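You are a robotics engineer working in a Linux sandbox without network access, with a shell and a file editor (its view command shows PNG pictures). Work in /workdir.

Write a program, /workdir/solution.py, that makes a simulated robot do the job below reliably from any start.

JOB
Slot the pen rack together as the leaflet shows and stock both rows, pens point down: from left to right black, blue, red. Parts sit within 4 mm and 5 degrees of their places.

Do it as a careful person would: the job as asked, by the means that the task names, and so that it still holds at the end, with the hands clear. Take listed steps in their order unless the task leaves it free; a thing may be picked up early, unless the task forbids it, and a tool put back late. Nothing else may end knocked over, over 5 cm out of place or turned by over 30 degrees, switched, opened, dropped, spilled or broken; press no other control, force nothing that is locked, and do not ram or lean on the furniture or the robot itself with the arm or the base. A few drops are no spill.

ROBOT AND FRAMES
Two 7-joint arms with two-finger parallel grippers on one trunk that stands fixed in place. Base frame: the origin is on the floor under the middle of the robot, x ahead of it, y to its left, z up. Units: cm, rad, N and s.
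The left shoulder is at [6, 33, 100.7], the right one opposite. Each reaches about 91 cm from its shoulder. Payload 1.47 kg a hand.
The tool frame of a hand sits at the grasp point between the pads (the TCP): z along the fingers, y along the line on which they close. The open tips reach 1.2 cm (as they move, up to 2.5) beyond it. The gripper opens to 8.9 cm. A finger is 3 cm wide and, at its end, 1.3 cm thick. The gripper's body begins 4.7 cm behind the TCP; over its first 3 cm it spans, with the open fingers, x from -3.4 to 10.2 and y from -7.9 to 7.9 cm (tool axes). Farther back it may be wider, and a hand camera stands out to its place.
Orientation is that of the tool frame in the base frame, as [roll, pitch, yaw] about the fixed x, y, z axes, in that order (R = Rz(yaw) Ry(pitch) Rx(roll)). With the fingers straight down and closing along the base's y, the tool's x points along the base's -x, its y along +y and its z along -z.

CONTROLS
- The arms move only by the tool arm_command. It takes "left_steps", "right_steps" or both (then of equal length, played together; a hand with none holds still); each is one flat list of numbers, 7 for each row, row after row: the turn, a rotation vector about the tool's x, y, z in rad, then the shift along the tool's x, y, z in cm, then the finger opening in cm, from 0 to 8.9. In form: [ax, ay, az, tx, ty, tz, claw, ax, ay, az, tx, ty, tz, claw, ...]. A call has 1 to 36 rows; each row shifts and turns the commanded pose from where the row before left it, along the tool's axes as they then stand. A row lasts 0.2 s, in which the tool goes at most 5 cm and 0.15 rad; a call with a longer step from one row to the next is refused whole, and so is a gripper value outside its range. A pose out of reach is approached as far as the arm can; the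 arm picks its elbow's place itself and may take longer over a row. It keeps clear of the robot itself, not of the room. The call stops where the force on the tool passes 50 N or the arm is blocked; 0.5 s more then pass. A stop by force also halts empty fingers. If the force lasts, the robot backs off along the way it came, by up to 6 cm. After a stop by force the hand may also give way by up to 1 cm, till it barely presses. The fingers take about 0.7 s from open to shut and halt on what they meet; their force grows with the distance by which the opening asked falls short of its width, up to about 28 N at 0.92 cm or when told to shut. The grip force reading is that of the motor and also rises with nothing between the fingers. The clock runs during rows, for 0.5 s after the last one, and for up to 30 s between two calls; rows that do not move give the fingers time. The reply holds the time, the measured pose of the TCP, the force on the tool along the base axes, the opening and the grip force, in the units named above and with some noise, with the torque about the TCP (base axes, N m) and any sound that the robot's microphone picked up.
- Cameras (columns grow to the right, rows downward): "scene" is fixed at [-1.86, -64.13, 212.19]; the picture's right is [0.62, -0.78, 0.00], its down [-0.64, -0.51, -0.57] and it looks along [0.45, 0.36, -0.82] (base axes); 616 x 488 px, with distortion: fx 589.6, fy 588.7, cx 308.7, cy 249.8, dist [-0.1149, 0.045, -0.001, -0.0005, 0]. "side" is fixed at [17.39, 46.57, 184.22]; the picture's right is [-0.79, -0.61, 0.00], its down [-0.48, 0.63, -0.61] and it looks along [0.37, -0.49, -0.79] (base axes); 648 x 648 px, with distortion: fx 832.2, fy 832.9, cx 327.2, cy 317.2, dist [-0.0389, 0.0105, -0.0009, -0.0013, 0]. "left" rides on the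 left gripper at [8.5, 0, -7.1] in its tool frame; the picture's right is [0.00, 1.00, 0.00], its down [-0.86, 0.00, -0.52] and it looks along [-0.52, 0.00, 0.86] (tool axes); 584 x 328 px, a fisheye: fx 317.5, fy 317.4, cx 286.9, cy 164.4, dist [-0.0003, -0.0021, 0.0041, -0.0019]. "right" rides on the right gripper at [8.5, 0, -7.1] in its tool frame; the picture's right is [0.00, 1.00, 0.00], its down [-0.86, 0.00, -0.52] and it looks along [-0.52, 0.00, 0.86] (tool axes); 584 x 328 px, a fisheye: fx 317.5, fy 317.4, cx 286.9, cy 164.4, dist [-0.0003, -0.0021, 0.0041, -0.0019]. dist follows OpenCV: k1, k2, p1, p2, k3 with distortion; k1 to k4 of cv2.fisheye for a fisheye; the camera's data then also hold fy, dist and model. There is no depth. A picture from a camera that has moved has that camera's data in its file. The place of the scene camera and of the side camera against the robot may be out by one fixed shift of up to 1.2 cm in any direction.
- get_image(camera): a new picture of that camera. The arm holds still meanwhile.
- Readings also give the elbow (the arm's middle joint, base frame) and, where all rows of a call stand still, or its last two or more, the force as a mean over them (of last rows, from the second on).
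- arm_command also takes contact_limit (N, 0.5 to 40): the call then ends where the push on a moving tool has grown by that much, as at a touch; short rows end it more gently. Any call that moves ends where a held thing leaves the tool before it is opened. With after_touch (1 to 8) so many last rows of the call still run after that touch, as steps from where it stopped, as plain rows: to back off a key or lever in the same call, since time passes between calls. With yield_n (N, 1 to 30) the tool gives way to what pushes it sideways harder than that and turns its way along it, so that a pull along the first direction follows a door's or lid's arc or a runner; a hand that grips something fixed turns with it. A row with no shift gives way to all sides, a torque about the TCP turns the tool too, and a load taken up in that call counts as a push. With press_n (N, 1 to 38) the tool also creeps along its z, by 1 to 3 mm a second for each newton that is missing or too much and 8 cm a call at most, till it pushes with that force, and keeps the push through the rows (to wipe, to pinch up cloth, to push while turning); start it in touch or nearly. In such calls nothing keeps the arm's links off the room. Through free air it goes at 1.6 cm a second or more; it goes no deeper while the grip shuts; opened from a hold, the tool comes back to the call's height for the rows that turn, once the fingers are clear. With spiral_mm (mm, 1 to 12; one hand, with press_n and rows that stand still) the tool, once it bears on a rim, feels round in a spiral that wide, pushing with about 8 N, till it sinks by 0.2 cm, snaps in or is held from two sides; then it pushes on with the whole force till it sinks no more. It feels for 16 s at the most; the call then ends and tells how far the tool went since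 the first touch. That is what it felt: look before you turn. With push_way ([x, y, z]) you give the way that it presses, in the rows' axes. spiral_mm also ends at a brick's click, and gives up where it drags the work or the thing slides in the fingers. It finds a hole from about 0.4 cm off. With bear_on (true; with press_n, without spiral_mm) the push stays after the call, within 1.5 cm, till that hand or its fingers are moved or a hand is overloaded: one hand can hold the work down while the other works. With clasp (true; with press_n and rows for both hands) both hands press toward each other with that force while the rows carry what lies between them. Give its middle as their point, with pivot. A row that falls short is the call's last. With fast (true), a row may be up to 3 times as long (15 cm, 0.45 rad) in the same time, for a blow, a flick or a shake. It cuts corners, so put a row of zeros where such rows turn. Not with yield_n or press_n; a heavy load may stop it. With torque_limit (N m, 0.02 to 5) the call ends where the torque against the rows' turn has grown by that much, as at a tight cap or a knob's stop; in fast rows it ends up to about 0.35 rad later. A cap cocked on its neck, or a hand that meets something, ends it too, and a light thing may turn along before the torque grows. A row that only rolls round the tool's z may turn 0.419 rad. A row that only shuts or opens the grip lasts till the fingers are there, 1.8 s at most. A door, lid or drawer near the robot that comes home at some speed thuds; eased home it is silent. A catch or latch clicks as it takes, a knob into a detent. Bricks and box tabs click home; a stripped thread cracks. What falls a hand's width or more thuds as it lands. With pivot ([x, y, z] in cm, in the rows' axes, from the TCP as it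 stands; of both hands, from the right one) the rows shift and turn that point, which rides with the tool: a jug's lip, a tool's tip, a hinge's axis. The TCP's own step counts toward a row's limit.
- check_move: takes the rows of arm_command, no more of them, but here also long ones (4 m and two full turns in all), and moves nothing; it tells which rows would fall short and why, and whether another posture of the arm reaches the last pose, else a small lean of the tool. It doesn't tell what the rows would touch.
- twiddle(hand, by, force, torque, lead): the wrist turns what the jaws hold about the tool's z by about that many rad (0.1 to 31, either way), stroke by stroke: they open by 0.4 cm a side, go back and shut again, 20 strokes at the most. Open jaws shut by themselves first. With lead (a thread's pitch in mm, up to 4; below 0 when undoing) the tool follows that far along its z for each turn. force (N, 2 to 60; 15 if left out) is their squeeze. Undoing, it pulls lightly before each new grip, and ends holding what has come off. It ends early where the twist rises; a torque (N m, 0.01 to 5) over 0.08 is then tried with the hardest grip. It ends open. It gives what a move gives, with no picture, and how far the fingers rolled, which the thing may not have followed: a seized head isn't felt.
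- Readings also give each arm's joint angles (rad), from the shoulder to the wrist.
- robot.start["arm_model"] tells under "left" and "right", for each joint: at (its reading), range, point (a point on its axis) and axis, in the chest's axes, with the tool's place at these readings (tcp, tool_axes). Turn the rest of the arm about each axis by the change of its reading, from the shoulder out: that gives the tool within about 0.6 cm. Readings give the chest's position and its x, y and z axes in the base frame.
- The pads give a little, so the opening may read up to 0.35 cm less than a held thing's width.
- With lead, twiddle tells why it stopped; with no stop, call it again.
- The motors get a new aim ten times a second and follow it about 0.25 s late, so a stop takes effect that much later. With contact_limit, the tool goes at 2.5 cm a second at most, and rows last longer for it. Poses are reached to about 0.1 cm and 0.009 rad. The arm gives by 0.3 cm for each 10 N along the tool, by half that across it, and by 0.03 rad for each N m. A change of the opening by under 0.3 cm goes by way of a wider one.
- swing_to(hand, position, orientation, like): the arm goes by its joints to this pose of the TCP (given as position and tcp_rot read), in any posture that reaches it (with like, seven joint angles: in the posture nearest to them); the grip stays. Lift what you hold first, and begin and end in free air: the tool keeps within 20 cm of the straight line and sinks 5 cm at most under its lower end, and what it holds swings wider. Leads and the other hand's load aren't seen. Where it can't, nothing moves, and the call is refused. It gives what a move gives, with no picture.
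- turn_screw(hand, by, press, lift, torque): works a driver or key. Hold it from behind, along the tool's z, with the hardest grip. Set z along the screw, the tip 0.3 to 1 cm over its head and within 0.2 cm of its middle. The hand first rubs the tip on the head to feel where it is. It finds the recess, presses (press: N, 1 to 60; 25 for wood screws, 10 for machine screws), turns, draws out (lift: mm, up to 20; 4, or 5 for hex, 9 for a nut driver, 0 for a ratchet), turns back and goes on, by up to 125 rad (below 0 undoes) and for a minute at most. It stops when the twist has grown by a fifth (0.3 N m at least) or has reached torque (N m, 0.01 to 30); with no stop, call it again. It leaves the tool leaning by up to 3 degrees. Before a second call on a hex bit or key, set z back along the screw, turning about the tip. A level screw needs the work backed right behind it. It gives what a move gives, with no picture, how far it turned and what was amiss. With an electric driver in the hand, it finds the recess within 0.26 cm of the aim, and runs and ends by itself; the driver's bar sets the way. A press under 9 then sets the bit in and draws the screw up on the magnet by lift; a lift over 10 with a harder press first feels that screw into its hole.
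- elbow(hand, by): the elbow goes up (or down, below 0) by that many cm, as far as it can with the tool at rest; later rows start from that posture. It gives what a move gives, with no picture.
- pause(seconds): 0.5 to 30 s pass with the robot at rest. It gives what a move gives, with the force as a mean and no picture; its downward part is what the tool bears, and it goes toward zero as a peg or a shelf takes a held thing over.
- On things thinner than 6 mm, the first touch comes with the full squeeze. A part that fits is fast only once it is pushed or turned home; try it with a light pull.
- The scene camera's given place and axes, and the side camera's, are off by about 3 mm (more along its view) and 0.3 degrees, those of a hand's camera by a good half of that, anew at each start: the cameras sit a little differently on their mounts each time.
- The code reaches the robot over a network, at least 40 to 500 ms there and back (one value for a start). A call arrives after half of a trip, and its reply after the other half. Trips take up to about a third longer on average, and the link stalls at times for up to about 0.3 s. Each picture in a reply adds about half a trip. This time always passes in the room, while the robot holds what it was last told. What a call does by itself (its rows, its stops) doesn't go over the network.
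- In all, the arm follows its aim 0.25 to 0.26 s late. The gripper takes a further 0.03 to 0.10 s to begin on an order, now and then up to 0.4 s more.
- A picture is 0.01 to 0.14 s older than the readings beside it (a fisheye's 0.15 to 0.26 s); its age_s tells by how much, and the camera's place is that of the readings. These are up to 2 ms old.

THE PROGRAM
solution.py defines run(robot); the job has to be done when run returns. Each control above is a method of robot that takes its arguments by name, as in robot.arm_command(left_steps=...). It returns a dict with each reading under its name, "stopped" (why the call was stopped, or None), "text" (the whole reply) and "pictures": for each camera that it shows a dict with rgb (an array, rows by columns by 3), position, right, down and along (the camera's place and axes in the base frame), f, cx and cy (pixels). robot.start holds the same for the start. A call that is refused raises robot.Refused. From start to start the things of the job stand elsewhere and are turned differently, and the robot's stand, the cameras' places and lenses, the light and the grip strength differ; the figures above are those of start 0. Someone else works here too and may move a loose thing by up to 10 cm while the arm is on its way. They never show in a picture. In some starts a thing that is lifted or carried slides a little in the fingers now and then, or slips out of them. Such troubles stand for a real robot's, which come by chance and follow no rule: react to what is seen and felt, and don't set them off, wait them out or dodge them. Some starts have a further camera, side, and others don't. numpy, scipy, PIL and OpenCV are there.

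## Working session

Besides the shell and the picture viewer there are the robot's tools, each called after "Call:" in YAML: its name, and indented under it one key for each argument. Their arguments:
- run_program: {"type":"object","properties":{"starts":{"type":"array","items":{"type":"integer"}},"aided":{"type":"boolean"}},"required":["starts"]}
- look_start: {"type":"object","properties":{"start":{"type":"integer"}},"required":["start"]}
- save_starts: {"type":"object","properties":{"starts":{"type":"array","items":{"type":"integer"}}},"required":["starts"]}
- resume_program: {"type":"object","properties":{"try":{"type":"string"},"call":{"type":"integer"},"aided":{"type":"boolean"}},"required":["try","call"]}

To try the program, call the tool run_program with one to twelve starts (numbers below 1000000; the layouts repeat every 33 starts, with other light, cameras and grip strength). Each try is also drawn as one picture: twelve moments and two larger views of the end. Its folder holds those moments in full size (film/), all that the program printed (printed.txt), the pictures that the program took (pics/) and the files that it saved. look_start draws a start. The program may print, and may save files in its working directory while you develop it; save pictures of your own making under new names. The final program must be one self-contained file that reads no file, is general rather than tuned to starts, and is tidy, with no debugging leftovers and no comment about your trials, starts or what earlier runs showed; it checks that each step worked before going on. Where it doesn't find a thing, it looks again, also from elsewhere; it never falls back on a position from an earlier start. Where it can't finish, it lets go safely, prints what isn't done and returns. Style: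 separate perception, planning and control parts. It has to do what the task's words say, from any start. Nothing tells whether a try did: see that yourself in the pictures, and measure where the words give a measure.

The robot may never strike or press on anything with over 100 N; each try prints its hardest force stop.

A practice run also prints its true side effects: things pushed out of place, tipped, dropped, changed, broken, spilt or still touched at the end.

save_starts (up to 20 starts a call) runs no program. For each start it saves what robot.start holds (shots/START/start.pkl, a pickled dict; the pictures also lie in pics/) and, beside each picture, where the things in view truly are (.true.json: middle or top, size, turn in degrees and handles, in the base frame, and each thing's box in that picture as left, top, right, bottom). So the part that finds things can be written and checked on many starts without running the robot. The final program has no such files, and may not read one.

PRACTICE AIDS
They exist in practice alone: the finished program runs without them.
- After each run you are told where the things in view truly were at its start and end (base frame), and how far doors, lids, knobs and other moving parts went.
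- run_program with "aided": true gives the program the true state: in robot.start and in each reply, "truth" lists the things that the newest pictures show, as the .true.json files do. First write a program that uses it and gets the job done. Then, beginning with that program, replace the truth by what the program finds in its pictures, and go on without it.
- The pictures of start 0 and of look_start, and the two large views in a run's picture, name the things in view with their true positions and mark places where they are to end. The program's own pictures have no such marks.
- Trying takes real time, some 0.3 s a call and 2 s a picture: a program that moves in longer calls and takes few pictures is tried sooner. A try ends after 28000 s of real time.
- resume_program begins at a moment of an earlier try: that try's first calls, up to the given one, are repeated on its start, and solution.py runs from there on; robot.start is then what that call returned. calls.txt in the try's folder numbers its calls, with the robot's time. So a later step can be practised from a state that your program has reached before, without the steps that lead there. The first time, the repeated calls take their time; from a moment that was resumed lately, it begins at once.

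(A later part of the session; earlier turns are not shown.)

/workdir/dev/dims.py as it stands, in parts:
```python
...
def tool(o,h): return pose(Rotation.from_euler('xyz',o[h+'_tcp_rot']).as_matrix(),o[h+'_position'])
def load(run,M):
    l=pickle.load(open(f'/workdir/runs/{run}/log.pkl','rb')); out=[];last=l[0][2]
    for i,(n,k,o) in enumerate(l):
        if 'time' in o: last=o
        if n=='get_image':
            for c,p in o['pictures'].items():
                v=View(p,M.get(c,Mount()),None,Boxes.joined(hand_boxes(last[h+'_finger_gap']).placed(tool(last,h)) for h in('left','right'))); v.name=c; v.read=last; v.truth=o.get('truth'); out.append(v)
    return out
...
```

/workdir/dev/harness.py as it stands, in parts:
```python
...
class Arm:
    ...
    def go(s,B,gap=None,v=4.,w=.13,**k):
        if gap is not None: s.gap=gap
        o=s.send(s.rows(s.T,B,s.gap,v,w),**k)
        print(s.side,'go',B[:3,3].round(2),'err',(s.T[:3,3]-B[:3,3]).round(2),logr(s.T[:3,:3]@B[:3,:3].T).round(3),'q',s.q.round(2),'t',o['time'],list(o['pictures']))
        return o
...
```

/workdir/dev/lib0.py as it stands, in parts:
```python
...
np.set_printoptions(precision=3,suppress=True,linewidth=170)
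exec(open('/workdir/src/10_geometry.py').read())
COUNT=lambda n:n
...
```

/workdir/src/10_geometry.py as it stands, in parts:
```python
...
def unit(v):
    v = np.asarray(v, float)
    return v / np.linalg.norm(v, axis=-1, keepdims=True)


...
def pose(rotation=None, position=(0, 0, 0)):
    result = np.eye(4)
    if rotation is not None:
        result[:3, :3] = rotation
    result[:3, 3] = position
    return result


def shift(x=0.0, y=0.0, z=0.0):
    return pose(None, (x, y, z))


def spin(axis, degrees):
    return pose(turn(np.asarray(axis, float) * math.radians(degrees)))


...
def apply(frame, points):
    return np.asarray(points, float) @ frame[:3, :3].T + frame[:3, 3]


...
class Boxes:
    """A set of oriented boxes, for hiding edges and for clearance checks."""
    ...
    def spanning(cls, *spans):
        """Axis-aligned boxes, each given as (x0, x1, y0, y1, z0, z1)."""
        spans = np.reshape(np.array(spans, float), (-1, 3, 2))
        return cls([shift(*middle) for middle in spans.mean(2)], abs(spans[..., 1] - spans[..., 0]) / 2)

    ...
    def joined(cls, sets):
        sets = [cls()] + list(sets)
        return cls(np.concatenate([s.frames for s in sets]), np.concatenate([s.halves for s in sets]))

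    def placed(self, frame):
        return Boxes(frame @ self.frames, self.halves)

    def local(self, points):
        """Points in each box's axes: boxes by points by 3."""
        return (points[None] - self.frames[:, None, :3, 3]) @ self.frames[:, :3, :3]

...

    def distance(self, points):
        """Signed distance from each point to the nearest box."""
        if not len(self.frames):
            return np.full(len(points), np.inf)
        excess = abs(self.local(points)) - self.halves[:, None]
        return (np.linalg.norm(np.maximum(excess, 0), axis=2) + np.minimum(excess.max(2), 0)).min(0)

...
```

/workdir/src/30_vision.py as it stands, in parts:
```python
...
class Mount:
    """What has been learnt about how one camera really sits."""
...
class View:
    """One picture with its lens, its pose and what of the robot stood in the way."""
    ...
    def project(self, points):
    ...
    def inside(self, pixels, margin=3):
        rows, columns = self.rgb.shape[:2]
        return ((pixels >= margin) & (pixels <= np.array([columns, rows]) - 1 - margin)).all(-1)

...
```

View /workdir/v/a.png

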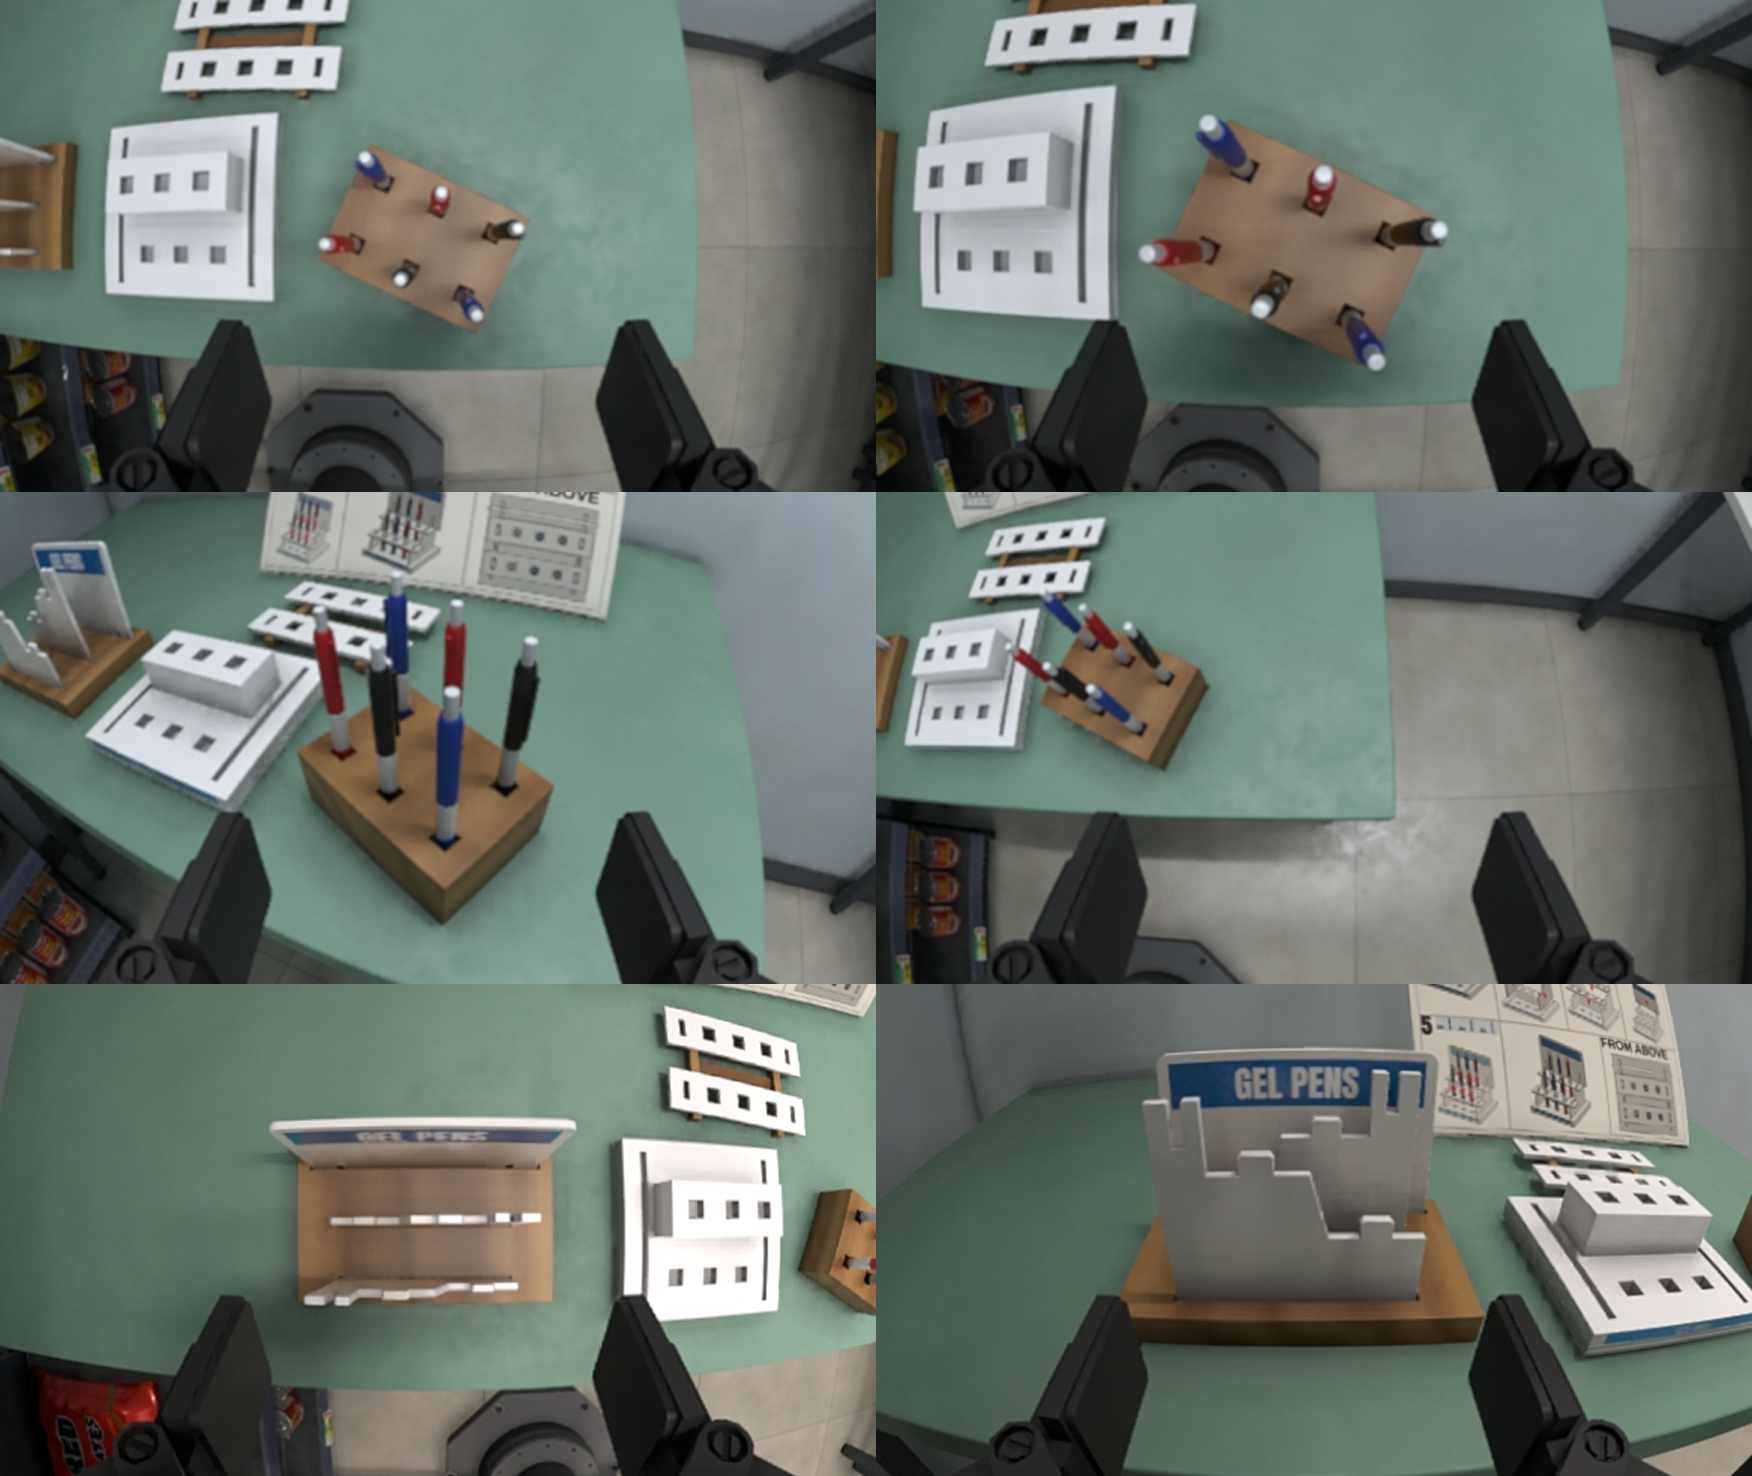

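```bash
cd /workdir; cat > src/00_head.py <<'E'
"""Assemble the slot-together pen rack and stock it with pens.

Lengths are in cm, forces in N and angles in degrees unless a name says otherwise.
Poses are 4 x 4 matrices in the robot's base frame.
"""

import itertools
import math

import cv2
import numpy as np
from scipy.spatial.transform import Rotation


class Trouble(Exception):
    """A step did not work; the message says what was seen or felt."""


E
python3 - <<'E'
s=open('/workdir/src/10_geometry.py').read()
i=s.index('    def distance(self, points):')
s=s[:i]+'''    def grown(self, margin):
        return Boxes(self.frames, self.halves + margin)

    def gaps(self, frames, halves, cap=4.0):
        """For boxes given as frames (..., 4, 4) and halves (..., 3): the room to this set, up to cap."""
        shape = frames.shape[:-2]
        frames, halves = frames.reshape(-1, 4, 4), np.broadcast_to(halves, shape + (3,)).reshape(-1, 3)
        result = np.full(len(frames), cap)
        if len(self.frames) and len(frames):
            excess = np.maximum(abs(self.local(frames[:, :3, 3])) - self.halves[:, None], 0)
            mine, theirs = np.nonzero(np.linalg.norm(excess, axis=2) < np.linalg.norm(halves, axis=1) + cap)
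            np.minimum.at(result, theirs, separation(self.frames[mine], self.halves[mine], frames[theirs], halves[theirs]))
        return result.reshape(shape)


def separation(frames_a, a, frames_b, b):
    """Widest gap between paired boxes with halves a and b along a separating axis; below 0 they overlap."""
    back = frames_a[:, :3, :3].transpose(0, 2, 1)
    r = back @ frames_b[:, :3, :3]
    t = back @ (frames_b[:, :3, 3:] - frames_a[:, :3, 3:])
    size, a, b = abs(r), a[:, :, None], b[:, None, :]
    faces_a = abs(t) - a - (size * b).sum(2, keepdims=True)
    faces_b = abs((r * t).sum(1, keepdims=True)) - b - (size * a).sum(1, keepdims=True)
    i, j = [1, 2, 0], [2, 0, 1]
    edges = (abs(t[:, j] * r[:, i] - t[:, i] * r[:, j]) - a[:, i] * size[:, j] - a[:, j] * size[:, i]
             - b[:, :, i] * size[:, :, j] - b[:, :, j] * size[:, :, i] - 1e-4) / np.sqrt(1.0001 - r * r)
    return np.maximum(np.maximum(faces_a.max((1, 2)), faces_b.max((1, 2))), edges.max((1, 2)))


def frames_from(x_axes, z_axes, positions):
    """A stack of poses from stacks of axes and positions."""
    frames = np.zeros((len(positions), 4, 4))
    frames[:, :3] = np.stack([x_axes, np.cross(z_axes, x_axes), z_axes, positions], -1)
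    frames[:, 3, 3] = 1
    return frames


def dot(a, b):
    return (a * b).sum(-1, keepdims=True)


'''
s=s.replace("    return v / np.linalg.norm(v, axis=-1, keepdims=True)","    return v / np.maximum(np.linalg.norm(v, axis=-1, keepdims=True), 1e-12)")
open('/workdir/src/10_geometry.py','w').write(s)
E
cat > src/20_shapes.py <<'E'
# ======================================================================
# The things: their shapes, and where they belong in the rack
# ======================================================================

class Shape:
    """A rigid thing in its own axes: boxes that fill it and samples along its edges.

    Each sample has the direction of its edge, the normals of the broad and of the narrow face
    that meet there, and the way across the narrow face to the edge on its other side.
    """

    def __init__(self, colour, *spans, spacing=0.45):
        self.colour, self.boxes, self.spacing = colour, Boxes.spanning(*spans), spacing
        self.points, self.along, self.broad, self.narrow, self.across = (np.zeros((0, 3)) for _ in range(5))

    def add_edge(self, a, b, broad, narrow, depth):
        a, b = np.array(a, float), np.array(b, float)
        length = np.linalg.norm(b - a)
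        end = min(0.25, length / 2)
        count = int((length - 2 * end) / self.spacing) + 1
        spots = np.linspace(end, length - end, count) if count > 1 else np.array([length / 2])
        direction = (b - a) / length
        self.points = np.vstack([self.points, a + spots[:, None] * direction])
        for name, value in (("along", direction), ("broad", broad), ("narrow", narrow),
                            ("across", -depth * np.asarray(broad))):
            setattr(self, name, np.vstack([getattr(self, name), np.tile(value, (count, 1))]))

    def add_rim(self, corners, normal, depth, hole=False):
        """A closed outline on a broad face; its walls reach depth behind that face."""
        corners = np.array(corners, float)
        following = np.roll(corners, -1, 0)
        sense = np.sign(np.cross(corners, following).sum(0) @ normal) * (-1 if hole else 1)
        for a, b in zip(corners, following):
            self.add_edge(a, b, normal, sense * np.cross(unit(b - a), normal), depth)

    def add_block(self, x0, x1, y0, y1, z0, z1):
        """Top rim and upright edges of a block."""
        corners = [(x0, y0, z1), (x1, y0, z1), (x1, y1, z1), (x0, y1, z1)]
        self.add_rim(corners, Z, z1 - z0)
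        for x, y, _ in corners:
            self.add_edge((x, y, z0), (x, y, z1), X * np.sign(2 * x - x0 - x1), Y * np.sign(2 * y - y0 - y1), x1 - x0)

    def add_sheet(self, corners, normal, holes=()):
        """Both rims of a flat part and of its holes; corners lie in its middle plane."""
        for side in (normal, -normal):
            self.add_rim(np.array(corners) + side * SHEET / 2, side, SHEET)
            for hole in holes:
                self.add_rim(np.array(hole) + side * SHEET / 2, side, SHEET, hole=True)

    def edges(self, eye):
        """Edge samples turned to the eye: points, directions, whether they are contours, and the way across
        the narrow face where that face shows."""
        ray = eye - self.points
        broad, narrow = dot(self.broad, ray)[:, 0] > 0, dot(self.narrow, ray)[:, 0] > 0
        shown = broad | narrow
        return self.points[shown], self.along[shown], (broad != narrow)[shown], (self.across * narrow[:, None])[shown]


class RoundShape:
    """A turned thing along its z axis, given as (height, radius) pairs, with heights where its colour changes."""

    def __init__(self, profile, bands, *spans):
        heights, radii = np.array(profile, float).T
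        self.boxes = Boxes.spanning(*spans)
        self.heights = np.arange(heights[0] + 0.3, heights[-1] - 0.2, 0.3)
        self.radii = np.interp(self.heights, heights, radii)
        self.bands = np.repeat(np.array(bands, float), 3, 0)

    def edges(self, eye):
        near = unit([eye[0], eye[1], 0])
        side = np.cross(Z, near)
        flanks = [self.heights[:, None] * Z + sign * self.radii[:, None] * side for sign in (1, -1)]
        arc = np.tile([-0.35, 0, 0.35], len(self.bands) // 3)[:, None]
        rings = self.bands[:, :1] * Z + self.bands[:, 1:] * (np.cos(arc) * near + np.sin(arc) * side)
        points = np.vstack(flanks + [rings])
        along = np.vstack([np.tile(Z, (2 * len(self.heights), 1)), np.cos(arc) * side - np.sin(arc) * near])
        return points, along, np.ones(len(points), bool), np.zeros_like(points)


def centred(x, y, length, width, z):
    return [(x + sx * length / 2, y + sy * width / 2, z) for sx, sy in ((-1, -1), (1, -1), (1, 1), (-1, 1))]


SHEET = 0.5                                  # thickness of all flat parts
SLAB_TOP, STEP_TOP, GROOVE_FLOOR = 2.0, 5.4, 0.6
GROOVE_Y, GROOVE_LENGTH = 6.61, 13.02
SIDE_LENGTH, SIDE_HEIGHT = 12.9, 12.4
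ROW_X = (-3.95, 1.65)                        # front row, back row
SHOULDER_Z = (5.45, 8.87)                    # where the plates rest on a side panel
TAB_LENGTH, TAB_HEIGHT = 1.6, 1.0
COLUMN_Y = (3.6, 0.0, -3.6)                  # left to right, seen from the front
HOLE, POCKET_DEPTH = 1.46, 1.0
FORK_X, FORK_FLOOR, NOTCH_DEPTH = 4.96, 10.35, 2.0
PLATE_WIDTH, PLATE_LENGTH = 3.8, 16.6
HEADER_LENGTH, HEADER_HEIGHT = 17.6, 12.5
PEN_LENGTH = 14.2
COLOURS = ("black", "blue", "red")


def base_shape():
    slab, step = (-7.55, 7.55, -8.5, 8.5, 0, SLAB_TOP), (-0.54, 3.83, -5.8, 5.8, SLAB_TOP, STEP_TOP)
    shape = Shape("white", slab, step)
    shape.add_block(*slab)
    shape.add_block(*step)
    for y in (GROOVE_Y, -GROOVE_Y):
        shape.add_rim(centred(0, y, GROOVE_LENGTH, 0.62, SLAB_TOP), Z, SLAB_TOP - GROOVE_FLOOR, hole=True)
    for (x, z), y in itertools.product(zip(ROW_X, (SLAB_TOP, STEP_TOP)), COLUMN_Y):
        shape.add_rim(centred(x, y, HOLE, HOLE, z), Z, POCKET_DEPTH, hole=True)
    return shape


def side_shape():
    """Origin in the middle of the bottom edge, x toward the fork."""
    end, half, (low, high) = SIDE_LENGTH / 2, SHEET / 2, SHOULDER_Z
    tabs = [(x - TAB_LENGTH / 2, x + TAB_LENGTH / 2, z, z + TAB_HEIGHT) for x, z in zip(ROW_X, SHOULDER_Z)]
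    prongs = [(3.85, FORK_X - 0.31, FORK_FLOOR, SIDE_HEIGHT), (FORK_X + 0.31, end, FORK_FLOOR, SIDE_HEIGHT)]
    pieces = [(-end, end, 0, low), (-0.85, end, low, high), (3.85, end, high, FORK_FLOOR)] + tabs + prongs
    shape = Shape("white", *[(x0, x1, -half, half, z0, z1) for x0, x1, z0, z1 in pieces], spacing=0.35)

    def over(x0, x1, z0, z1):
        return [(x0, z0), (x0, z1), (x1, z1), (x1, z0)]

    outline = ([(-end, 0), (-end, low)] + over(*tabs[0]) + [(-1.66, low), (-0.83, high)] + over(*tabs[1])
               + [(3.85, high)] + over(*prongs[0])[1:] + over(*prongs[1])[:3] + [(end, 0)])
    shape.add_sheet([(x, 0, z) for x, z in outline], Y)
    return shape


def plate_shape():
    """Origin in the very middle, y along its length."""
    x, y, z = PLATE_WIDTH / 2, PLATE_LENGTH / 2, SHEET / 2
    shape = Shape("white", (-x, x, -y, y, -z, z), spacing=0.35)
    holes = [centred(0, at, HOLE, HOLE, 0) for at in COLUMN_Y] + [centred(0, at, 1.72, 0.62, 0) for at in (GROOVE_Y, -GROOVE_Y)]
    shape.add_sheet(centred(0, 0, PLATE_WIDTH, PLATE_LENGTH, 0), Z, holes)
    return shape


def header_shape():
    """Origin in the middle of the bottom edge, x toward its back."""
    end, top, half = HEADER_LENGTH / 2, HEADER_HEIGHT, SHEET / 2
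    shape = Shape("white", (-half, half, -end, end, 0, top))
    inner, outer = GROOVE_Y - 0.32, GROOVE_Y + 0.32
    left = [(inner, 0), (inner, NOTCH_DEPTH), (outer, NOTCH_DEPTH), (outer, 0), (end, 0),
            (end, top - 0.7), (end - 0.25, top - 0.25), (end - 0.7, top)]
    shape.add_sheet([(0, y, z) for y, z in left + [(-y, z) for y, z in reversed(left)]], X)
    return shape


def block_shape(depth, width, height):
    span = (-depth / 2, depth / 2, -width / 2, width / 2, 0, height)
    shape = Shape("wood", span)
    shape.add_block(*span)
    return shape


BASE, SIDE, PLATE, HEADER = base_shape(), side_shape(), plate_shape(), header_shape()
HOLDER, PEN_BLOCK = block_shape(12.5, 20.0, 2.0), block_shape(9.0, 12.5, 5.0)
PEN = RoundShape([(0, 0.1), (1.5, 0.48), (12.9, 0.5), (13.1, 0.3), (PEN_LENGTH, 0.3)],
                 [(4.4, 0.5), (7.5, 0.5), (13.0, 0.4)], (-0.55, 0.55, -0.55, 0.55, 0, PEN_LENGTH))
LEAFLET = Shape("white")                     # origin in the middle of its front foot, x toward its back
LEAFLET.boxes = Boxes([spin(Y, 25) @ shift(1, 0, 15)], [(1.5, 21.5, 15.5)])

# Places in the axes of the base, whose x runs from its front to its back.
SIDE_SEATS = [shift(0, y, GROOVE_FLOOR) for y in (GROOVE_Y, -GROOVE_Y)]
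PLATE_SEATS = [shift(x, 0, GROOVE_FLOOR + z + SHEET / 2) for x, z in zip(ROW_X, SHOULDER_Z)]
HEADER_SEAT = shift(FORK_X, 0, GROOVE_FLOOR + FORK_FLOOR - NOTCH_DEPTH)
PEN_SEATS = [[shift(x, y, z - POCKET_DEPTH) for y in COLUMN_Y] for x, z in zip(ROW_X, (SLAB_TOP, STEP_TOP))]

# Places in the axes of the panel holder and of the pen block.
HOLDER_SLOTS = [shift(x, 0, 0.6) for x in (-4.5, 0.0, 4.5)]
BLOCK_HOLES = [shift(x, y, 0.6) for x in (-2.4, 2.4) for y in (4.2, 0.0, -4.2)]
REST_HEIGHT = 1.2


E
cat > src/40_body.py <<'E'
# ======================================================================
# Planning: the robot's own body
# ======================================================================

UPPER_ARM, FOREARM, FOREARM_KINK = 29.77, 35.12, math.radians(12.75)
WRIST_BACK, WRIST_ASIDE = 24.7, 7.6          # from the TCP back along the tool, then aside to the wrist
CAMERA = pose(Rotation.from_matrix([[0, -0.8563, -0.5165], [1, 0, 0], [0, -0.5165, 0.8563]]).as_matrix(), (8.5, 0, -7.1))
WIDE_OPEN = 8.9


def fingertip(gap):
    """How far the tips reach beyond the TCP at an opening."""
    return float(np.interp(gap, [0, 2, 4.5, 6.5, WIDE_OPEN], [2.44, 2.5, 2.34, 1.98, 1.24]))


def finger_boxes(gap):
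    tip, face = fingertip(gap), gap / 2
    steps = ((1.3, 0.0, 3.3), (2.4, 3.3, 4.6), (3.4, 4.6, 7.5))
    return Boxes.spanning(*[(-1.5, 1.5, side * face, side * (face + thickness), tip - back, tip - front)
                            for thickness, front, back in steps for side in (1, -1)])


PALM = Boxes.spanning((-3.7, 3.7, -5.2, 5.2, -15, -4.7),         # housing
                      (-1.3, 1.3, -8.0, 8.0, -11, -4.0),         # knuckles
                      (3.7, 10.9, -1.4, 1.4, -16, -6.3),         # camera on its stalk
                      (-6.6, -3.7, -2.0, 2.0, -14.5, -7.7),      # motor
                      (-4.4, 4.4, -4.4, 4.4, -30, -15))          # last link


class Posture:
    """How an arm stands, elbow up, for each of a stack of tool poses."""

    def __init__(self, shoulder, poses):
        axis = poses[:, :3, 2]
        corner = poses[:, :3, 3] - WRIST_BACK * axis
        forearm = unit(corner - shoulder)
        for _ in range(7):
            aside = unit(forearm - dot(forearm, axis) * axis)
            wrist = corner - WRIST_ASIDE * aside
            span = np.linalg.norm(wrist - shoulder, axis=1, keepdims=True)
            out = (wrist - shoulder) / span
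            up = unit(Z - out[:, 2:] * out)
            drop = np.arccos(np.clip((FOREARM ** 2 + span ** 2 - UPPER_ARM ** 2) / (2 * FOREARM * span), -1, 1)) + FOREARM_KINK
            forearm, above = np.cos(drop) * out - np.sin(drop) * up, np.sin(drop) * out + np.cos(drop) * up
        bend = unit(axis - dot(axis, forearm) * forearm)
        self.spare = UPPER_ARM + FOREARM - span[:, 0]
        self.twist = np.arctan2(dot(np.cross(-above, bend), forearm), dot(-above, bend))[:, 0]
        self.flex = np.arccos(np.clip(dot(forearm, axis), -1, 1))[:, 0]
        self.roll = np.arctan2(dot(aside, poses[:, :3, 1]), dot(aside, poses[:, :3, 0]))[:, 0]
        self.frames = np.stack([frames_from(aside, axis, (corner + wrist) / 2), frames_from(above, forearm, wrist - 17 * forearm)], 1)
        self.halves = np.array([(8.0, 6.0, 4.8), (5.0, 6.0, 17.0)])

    def feasible(self, spare=0.6):
        """Within reach, and with the wrist's joints well inside their ranges."""
        return ((self.spare > spare) & (self.spare < 40) & (self.flex > 0.3) & (self.flex < 2.6)
                & (abs(self.twist) < 2.0) & (abs(self.roll) < 2.75))


class Body:
    """One arm with its hand and whatever the hand carries, as boxes."""

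    def __init__(self, shoulder, gap, load=None):
        self.shoulder = shoulder
        self.hand = Boxes.joined([finger_boxes(gap), PALM.grown(0.3)] + ([] if load is None else [load]))

    def boxes(self, tool):
        posture = Posture(self.shoulder, tool[None])
        return Boxes.joined([self.hand.placed(tool), Boxes(posture.frames[0], posture.halves)])

    def assess(self, poses, obstacles, spare=0.6):
        """Room around the body and reach to spare at each pose; the room is -inf where the arm cannot go."""
        poses = np.reshape(poses, (-1, 4, 4))
        posture = Posture(self.shoulder, poses)
        fine = posture.feasible(spare)
        room = np.full(len(poses), -np.inf)
        room[fine] = np.minimum(obstacles.gaps(poses[fine, None] @ self.hand.frames, self.hand.halves).min(1),
                                obstacles.gaps(posture.frames[fine], posture.halves + 0.7).min(1))
        return room, posture.spare


E
cat > dev/study.py <<'E'
import pickle,json,glob,sys,time
for f in('00_head','10_geometry','20_shapes','40_body'): exec(open(f'/workdir/src/{f}.py').read())
np.set_printoptions(precision=2,suppress=True,linewidth=170)
SH={'left':np.array([6,33,100.7]),'right':np.array([6,-33,100.7])}
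def layout(n):
    T={}
    for f in glob.glob(f'/workdir/shots/{n}/pics/*.true.json'):
        for t in json.load(open(f))['things']:
            if 'yaw' in t: T[(t['name'],tuple(t['centre']))]=t
    g=lambda nm:sorted([t for t in T.values() if t['name']==nm],key=lambda t:t['centre'][0])
    F=lambda t,z,a:shift(t['centre'][0],t['centre'][1],z)@spin(Z,t['yaw']+a)
    L=dict(plates=[F(t,75.45,90) for t in g('hole plate')],header=F(g('header panel')[0],74.6,90),sides=[F(t,74.6,90) for t in g('side panel')],pens=[F(t,74.6,0) for t in g('click pen')])
    L['base']=[F(t,74,90) for t in g('pen rack base')]; L['block']=[F(t,74,90) for t in g('pen block')]
    return L,T
if __name__=='__main__':
    l=pickle.load(open('/workdir/runs/006_start1/log.pkl','rb'))
    for n,k,o in l[::12]:
        if 'time' in o:
          for h in SH:
            T=pose(Rotation.from_euler('xyz',o[h+'_tcp_rot']).as_matrix(),o[h+'_position']); p=Posture(SH[h],T[None])
            print(h,np.array(o[h+'_joint angles']),p.twist,p.flex,p.roll,p.spare)
    for n in range(33):
        L,T=layout(n); print(n,[b[:2,3] for b in L['base']],len(L['block']),[t['centre'] for t in T.values() if t['name']=='leaflet'])
E
python3 dev/study.py
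```

```text
left [ 1.12 -0.49 -0.73  2.04 -0.32  1.49 -2.66] [-0.] [1.42] [-2.97] [20.8]
right [-0.19  0.15 -0.54  1.63  0.08  1.38  2.4 ] [0.] [1.38] [-2.45] [11.83]
left [ 0.49  0.46  0.07  1.69 -0.24  0.79  0.69] [0.19] [0.78] [0.67] [12.94]
right [-0.12 -0.12 -0.04  1.93 -0.    1.33 -0.16] [0.] [1.33] [0.16] [17.91]
left [ 0.49  0.46  0.07  1.7  -0.24  0.78  0.71] [0.2] [0.77] [0.69] [13.1]
right [-0.12 -0.12 -0.04  1.93 -0.    1.33 -0.16] [0.] [1.33] [0.16] [17.91]
left [ 0.49  0.46  0.07  1.69 -0.24  0.78  0.71] [0.2] [0.77] [0.69] [13.02]
right [-0.12 -0.12 -0.04  1.93 -0.    1.33 -0.16] [0.] [1.33] [0.16] [17.91]
left [-0.06  0.26  0.17  2.01 -0.06  0.87  1.71] [-0.] [0.88] [1.67] [19.7]
right [-0.12 -0.12 -0.04  1.93 -0.    1.33 -0.16] [0.] [1.33] [0.16] [17.91]
left [ 0.09  0.51  0.41  1.53 -0.21  1.14  0.54] [-0.] [1.13] [0.41] [10.05]
right [-0.12 -0.12 -0.04  1.93 -0.    1.33 -0.16] [0.] [1.33] [0.16] [17.9]
left [ 0.1   0.51  0.4   1.52 -0.21  1.14  0.54] [-0.] [1.13] [0.41] [10.01]
right [ 0.36  0.18  0.05  2.07  1.54  0.68 -2.03] [1.55] [0.69] [2.03] [21.19]
left [-0.    0.17  0.12  1.89 -0.03  1.1   1.7 ] [0.01] [1.1] [1.68] [16.9]
right [-0.07 -0.13  0.12  1.94  0.02  1.33  0.05] [0.01] [1.33] [-0.06] [18.16]
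left [ 0.01  0.14  0.1   1.82 -0.02  1.18  1.69] [0.] [1.19] [1.68] [15.58]
right [ 0.49  0.7   0.11  1.25 -0.17  1.2   1.68] [-0.1] [1.19] [-1.64] [5.85]
left [ 0.01  0.14  0.1   1.82 -0.02  1.18  1.69] [0.] [1.19] [1.68] [15.58]
right [ 0.1   0.58  0.56  1.58 -0.23  0.82 -0.36] [0.17] [0.81] [0.61] [10.98]
left [ 0.1   0.48  0.41  1.46 -0.2   1.24  0.53] [0.] [1.23] [0.42] [8.85]
right [-0.45  0.54  0.43  1.93 -0.33  0.74  0.16] [-0.] [0.71] [0.06] [18.21]
0 [] 0 []
1 [array([61.,  2.])] 0 []
2 [array([61.,  2.])] 0 []
3 [] 0 []
4 [array([66.,  7.])] 0 []
5 [] 0 []
6 [array([66.,  7.])] 0 []
7 [] 1 []
8 [] 0 []
9 [array([61., 12.])] 0 []
10 [] 0 []
11 [] 0 []
12 [array([61.,  7.])] 0 []
13 [array([61., -3.])] 1 []
14 [array([61.,  2.])] 0 []
15 [] 0 []
16 [] 0 []
17 [array([61., 12.])] 0 []
18 [] 0 []
19 [] 0 []
20 [array([61.,  7.])] 0 []
21 [array([66., -3.])] 1 []
22 [] 0 []
23 [] 0 []
24 [] 0 []
25 [array([61.,  2.])] 0 []
26 [array([61., -8.])] 1 []
27 [] 0 []
28 [array([61., 12.])] 0 []
29 [array([66., -3.])] 0 []
30 [] 0 []
31 [array([61.,  2.])] 0 []
32 [array([61., -8.])] 1 []
```

```bash
cd /workdir; cat > /tmp/a.py <<'E'
__name__='x'
exec(open('/workdir/dev/study.py').read()); exec(open('/workdir/src/30_vision.py').read())
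for n in range(0,33):
    st=pickle.load(open(f'shots/{n}/start.pkl','rb')); L,T=layout(n); s=f'{n:2d} '
    for c,p in st['pictures'].items():
        v=View(p,Mount()); im=np.log(v.smooth+4); a=im[...,1]-(im[...,0]+im[...,2])/2; b=im[...,0]-im[...,2]
        m=(a>.12)&(abs(b)<.4)&(v.smooth[...,1]>50)
        if m.mean()<.02: continue
        s+=f' | {c[:2]} T({np.median(a[m]):.2f} {np.median(b[m]):5.2f} {np.median(v.smooth[...,1][m]):3.0f})'
        if c in('scene','side'):
            P=np.vstack([apply(F,[(0,y,.25) for y in(-5.4,5.4,1.8,-1.8)]) for F in L['plates']]); u=v.project(P)
            if v.inside(u).all():
                u=u.round().astype(int); s+=f' W({np.median(a[u[:,1],u[:,0]]):5.2f} {np.median(b[u[:,1],u[:,0]]):5.2f} {np.median(v.smooth[u[:,1],u[:,0],1]):3.0f})'
    print(s)
E
python3 /tmp/a.py
```

```text
 0  | sc T(0.18 -0.11 103) W( 0.03  0.01  97) | ri T(0.17 -0.03 103) | le T(0.18 -0.10  84) | si T(0.17 -0.04 100) W(-0.00  0.07 193)
 1  | sc T(0.16 -0.07 103) W(-0.01  0.07 102) | ri T(0.17 -0.16 141) | le T(0.17 -0.07 123) | si T(0.17 -0.13 145) W( 0.01 -0.02 239)
 2  | sc T(0.19 -0.06  94) W( 0.01  0.05 168) | ri T(0.18 -0.06 103) | le T(0.18 -0.05 112) | si T(0.19 -0.02  86) W( 0.01  0.10 168)
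 3  | sc T(0.18 -0.06 123) W( 0.00  0.06 214) | ri T(0.19 -0.05 120) | le T(0.19 -0.11  91) | si T(0.17 -0.03 100) W(-0.00  0.09 189)
 4  | sc T(0.16 -0.13 102) W(-0.01 -0.01 169) | ri T(0.16 -0.15 109) | le T(0.16 -0.08  94) | si T(0.16 -0.16  91) W(-0.01 -0.04 168)
 5  | sc T(0.18 -0.13  93) W( 0.00 -0.01 159) | ri T(0.18 -0.06 122) | le T(0.17 -0.14 110) | si T(0.17 -0.10  98) W( 0.00  0.02 184)
 6  | sc T(0.19 -0.13  99) W( 0.00 -0.00 164) | ri T(0.19 -0.12 113) | le T(0.19 -0.11  98) | si T(0.17 -0.08  98) W( 0.01  0.03 185)
 7  | sc T(0.17 -0.07 109) W(-0.01  0.04 190) | ri T(0.18  0.00 133) | si T(0.18 -0.07 107) W( 0.01  0.05 105)
 8  | sc T(0.18 -0.02  97) W( 0.01  0.09 186) | ri T(0.17 -0.08 113) | le T(0.16 -0.06  96) | si T(0.16 -0.05  80) W(-0.02  0.07 169)
 9  | sc T(0.20 -0.15 117) W( 0.02 -0.03 187) | ri T(0.19 -0.15 144) | le T(0.18 -0.08 125) | si T(0.19 -0.11 101) W( 0.01  0.02 195)
10  | sc T(0.16 -0.12  90) W(-0.01  0.00 131) | ri T(0.17 -0.03 104) | le T(0.16 -0.02 107) | si T(0.16 -0.08  96) W(-0.01  0.03 178)
11  | sc T(0.18 -0.09 102) W( 0.00  0.03 185) | ri T(0.18 -0.14 126) | le T(0.18 -0.15  96) | si T(0.18 -0.17 108) W(-0.00 -0.03 186)
12  | sc T(0.17 -0.13  80) W( 0.00 -0.01 160) | ri T(0.17 -0.12 100) | le T(0.19 -0.12  88) | si T(0.18 -0.11  77) W( 0.01  0.01  86)
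13  | sc T(0.17 -0.18  76) W(-0.01 -0.05 164) | ri T(0.17 -0.15 105) | le T(0.17 -0.17  89) | si T(0.16 -0.08  97) W(-0.01  0.04 178)
14  | sc T(0.18 -0.15  93) W( 0.01 -0.04 171) | ri T(0.19 -0.17 115) | le T(0.19 -0.19  91) | si T(0.18 -0.10  79) W(-0.00  0.04  66)
15  | sc T(0.18 -0.21 109) W(-0.00 -0.08 200) | ri T(0.17 -0.22 117) | le T(0.18 -0.19 106) | si T(0.17 -0.20  98) W( 0.00 -0.08 199)
16  | sc T(0.19 -0.19  92) W( 0.01 -0.06 176) | ri T(0.19 -0.12 127) | le T(0.19 -0.17 101) | si T(0.19 -0.13 106) W( 0.02 -0.00  97)
17  | sc T(0.20 -0.11  92) W( 0.04 -0.01 178) | ri T(0.18 -0.12 107) | le T(0.19 -0.12  91) | si T(0.20 -0.12  90) W( 0.02 -0.00 167)
18  | sc T(0.19 -0.00 101) W( 0.02  0.13 169) | ri T(0.20 -0.05 117) | le T(0.20 -0.04  91) | si T(0.17 -0.05 100) W( 0.01  0.07  74)
19  | sc T(0.18 -0.13 133) W( 0.01 -0.01 194) | ri T(0.19 -0.15 116) | le T(0.19 -0.18  79) | si T(0.18 -0.13  89) W( 0.01 -0.00 149)
20  | sc T(0.17 -0.22  76) W(-0.01 -0.09 156) | ri T(0.17 -0.16  98) | le T(0.17 -0.22  90) | si T(0.18 -0.22  92) W(-0.00 -0.09 153)
21  | sc T(0.18 -0.15 122) W(-0.00 -0.02 211) | ri T(0.18 -0.18 129) | le T(0.18 -0.18 101) | si T(0.17 -0.16 105) W(-0.00 -0.02 131)
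22  | sc T(0.15 -0.08  91) W(-0.02  0.04 136) | ri T(0.17 -0.12 117) | le T(0.15 -0.12 115) | si T(0.17 -0.10  92) W(-0.00  0.02 176)
23  | sc T(0.17 -0.08  93) W( 0.00  0.04 191) | ri T(0.17 -0.07 111) | le T(0.18 -0.07  90) | si T(0.19 -0.13  86) W( 0.01 -0.01 167)
24  | sc T(0.16 -0.19 120) W(-0.01 -0.04 206) | ri T(0.14 -0.26 123) | le T(0.16 -0.20 124) | si T(0.15 -0.24 112) W(-0.01 -0.09 222)
25  | sc T(0.19 -0.20 116) W( 0.01 -0.06 204) | ri T(0.19 -0.13 161) | le T(0.18 -0.21 160) | si T(0.20 -0.26 113) W( 0.02 -0.12 220)
26  | sc T(0.19 -0.13  79) W( 0.01 -0.01 164) | ri T(0.17 -0.10 122) | le T(0.17  0.06  87) | si T(0.18 -0.14 110) W( 0.00 -0.03 109)
27  | sc T(0.17 -0.12 102) W(-0.01  0.01 180) | ri T(0.17 -0.18 125) | le T(0.16 -0.11  93) | si T(0.17 -0.25  82) W(-0.01 -0.11 155)
28  | sc T(0.19 -0.12 104) W( 0.01 -0.00 180) | ri T(0.18 -0.04 100) | le T(0.17 -0.17 104) | si T(0.18 -0.12  82) W( 0.00  0.00 165)
29  | sc T(0.19 -0.07 121) W( 0.01  0.05 206) | ri T(0.20 -0.15 179) | le T(0.21 -0.16  99) | si T(0.19 -0.14 103) W( 0.02 -0.02 193)
30  | sc T(0.19 -0.25 109) W( 0.00 -0.10 194) | ri T(0.17 -0.17 137) | le T(0.18 -0.15  94) | si T(0.19 -0.22  88) W(-0.00 -0.08 188)
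31  | sc T(0.18 -0.12  94) W( 0.00 -0.00  97) | ri T(0.20 -0.10  74) | le T(0.18 -0.09  88) | si T(0.19 -0.13  92) W( 0.01  0.00 182)
32  | sc T(0.17 -0.01  74) W(-0.00  0.11 155) | ri T(0.19 -0.11 103) | le T(0.18 -0.12  92) | si T(0.19 -0.06 110) W( 0.01  0.04 169)
```

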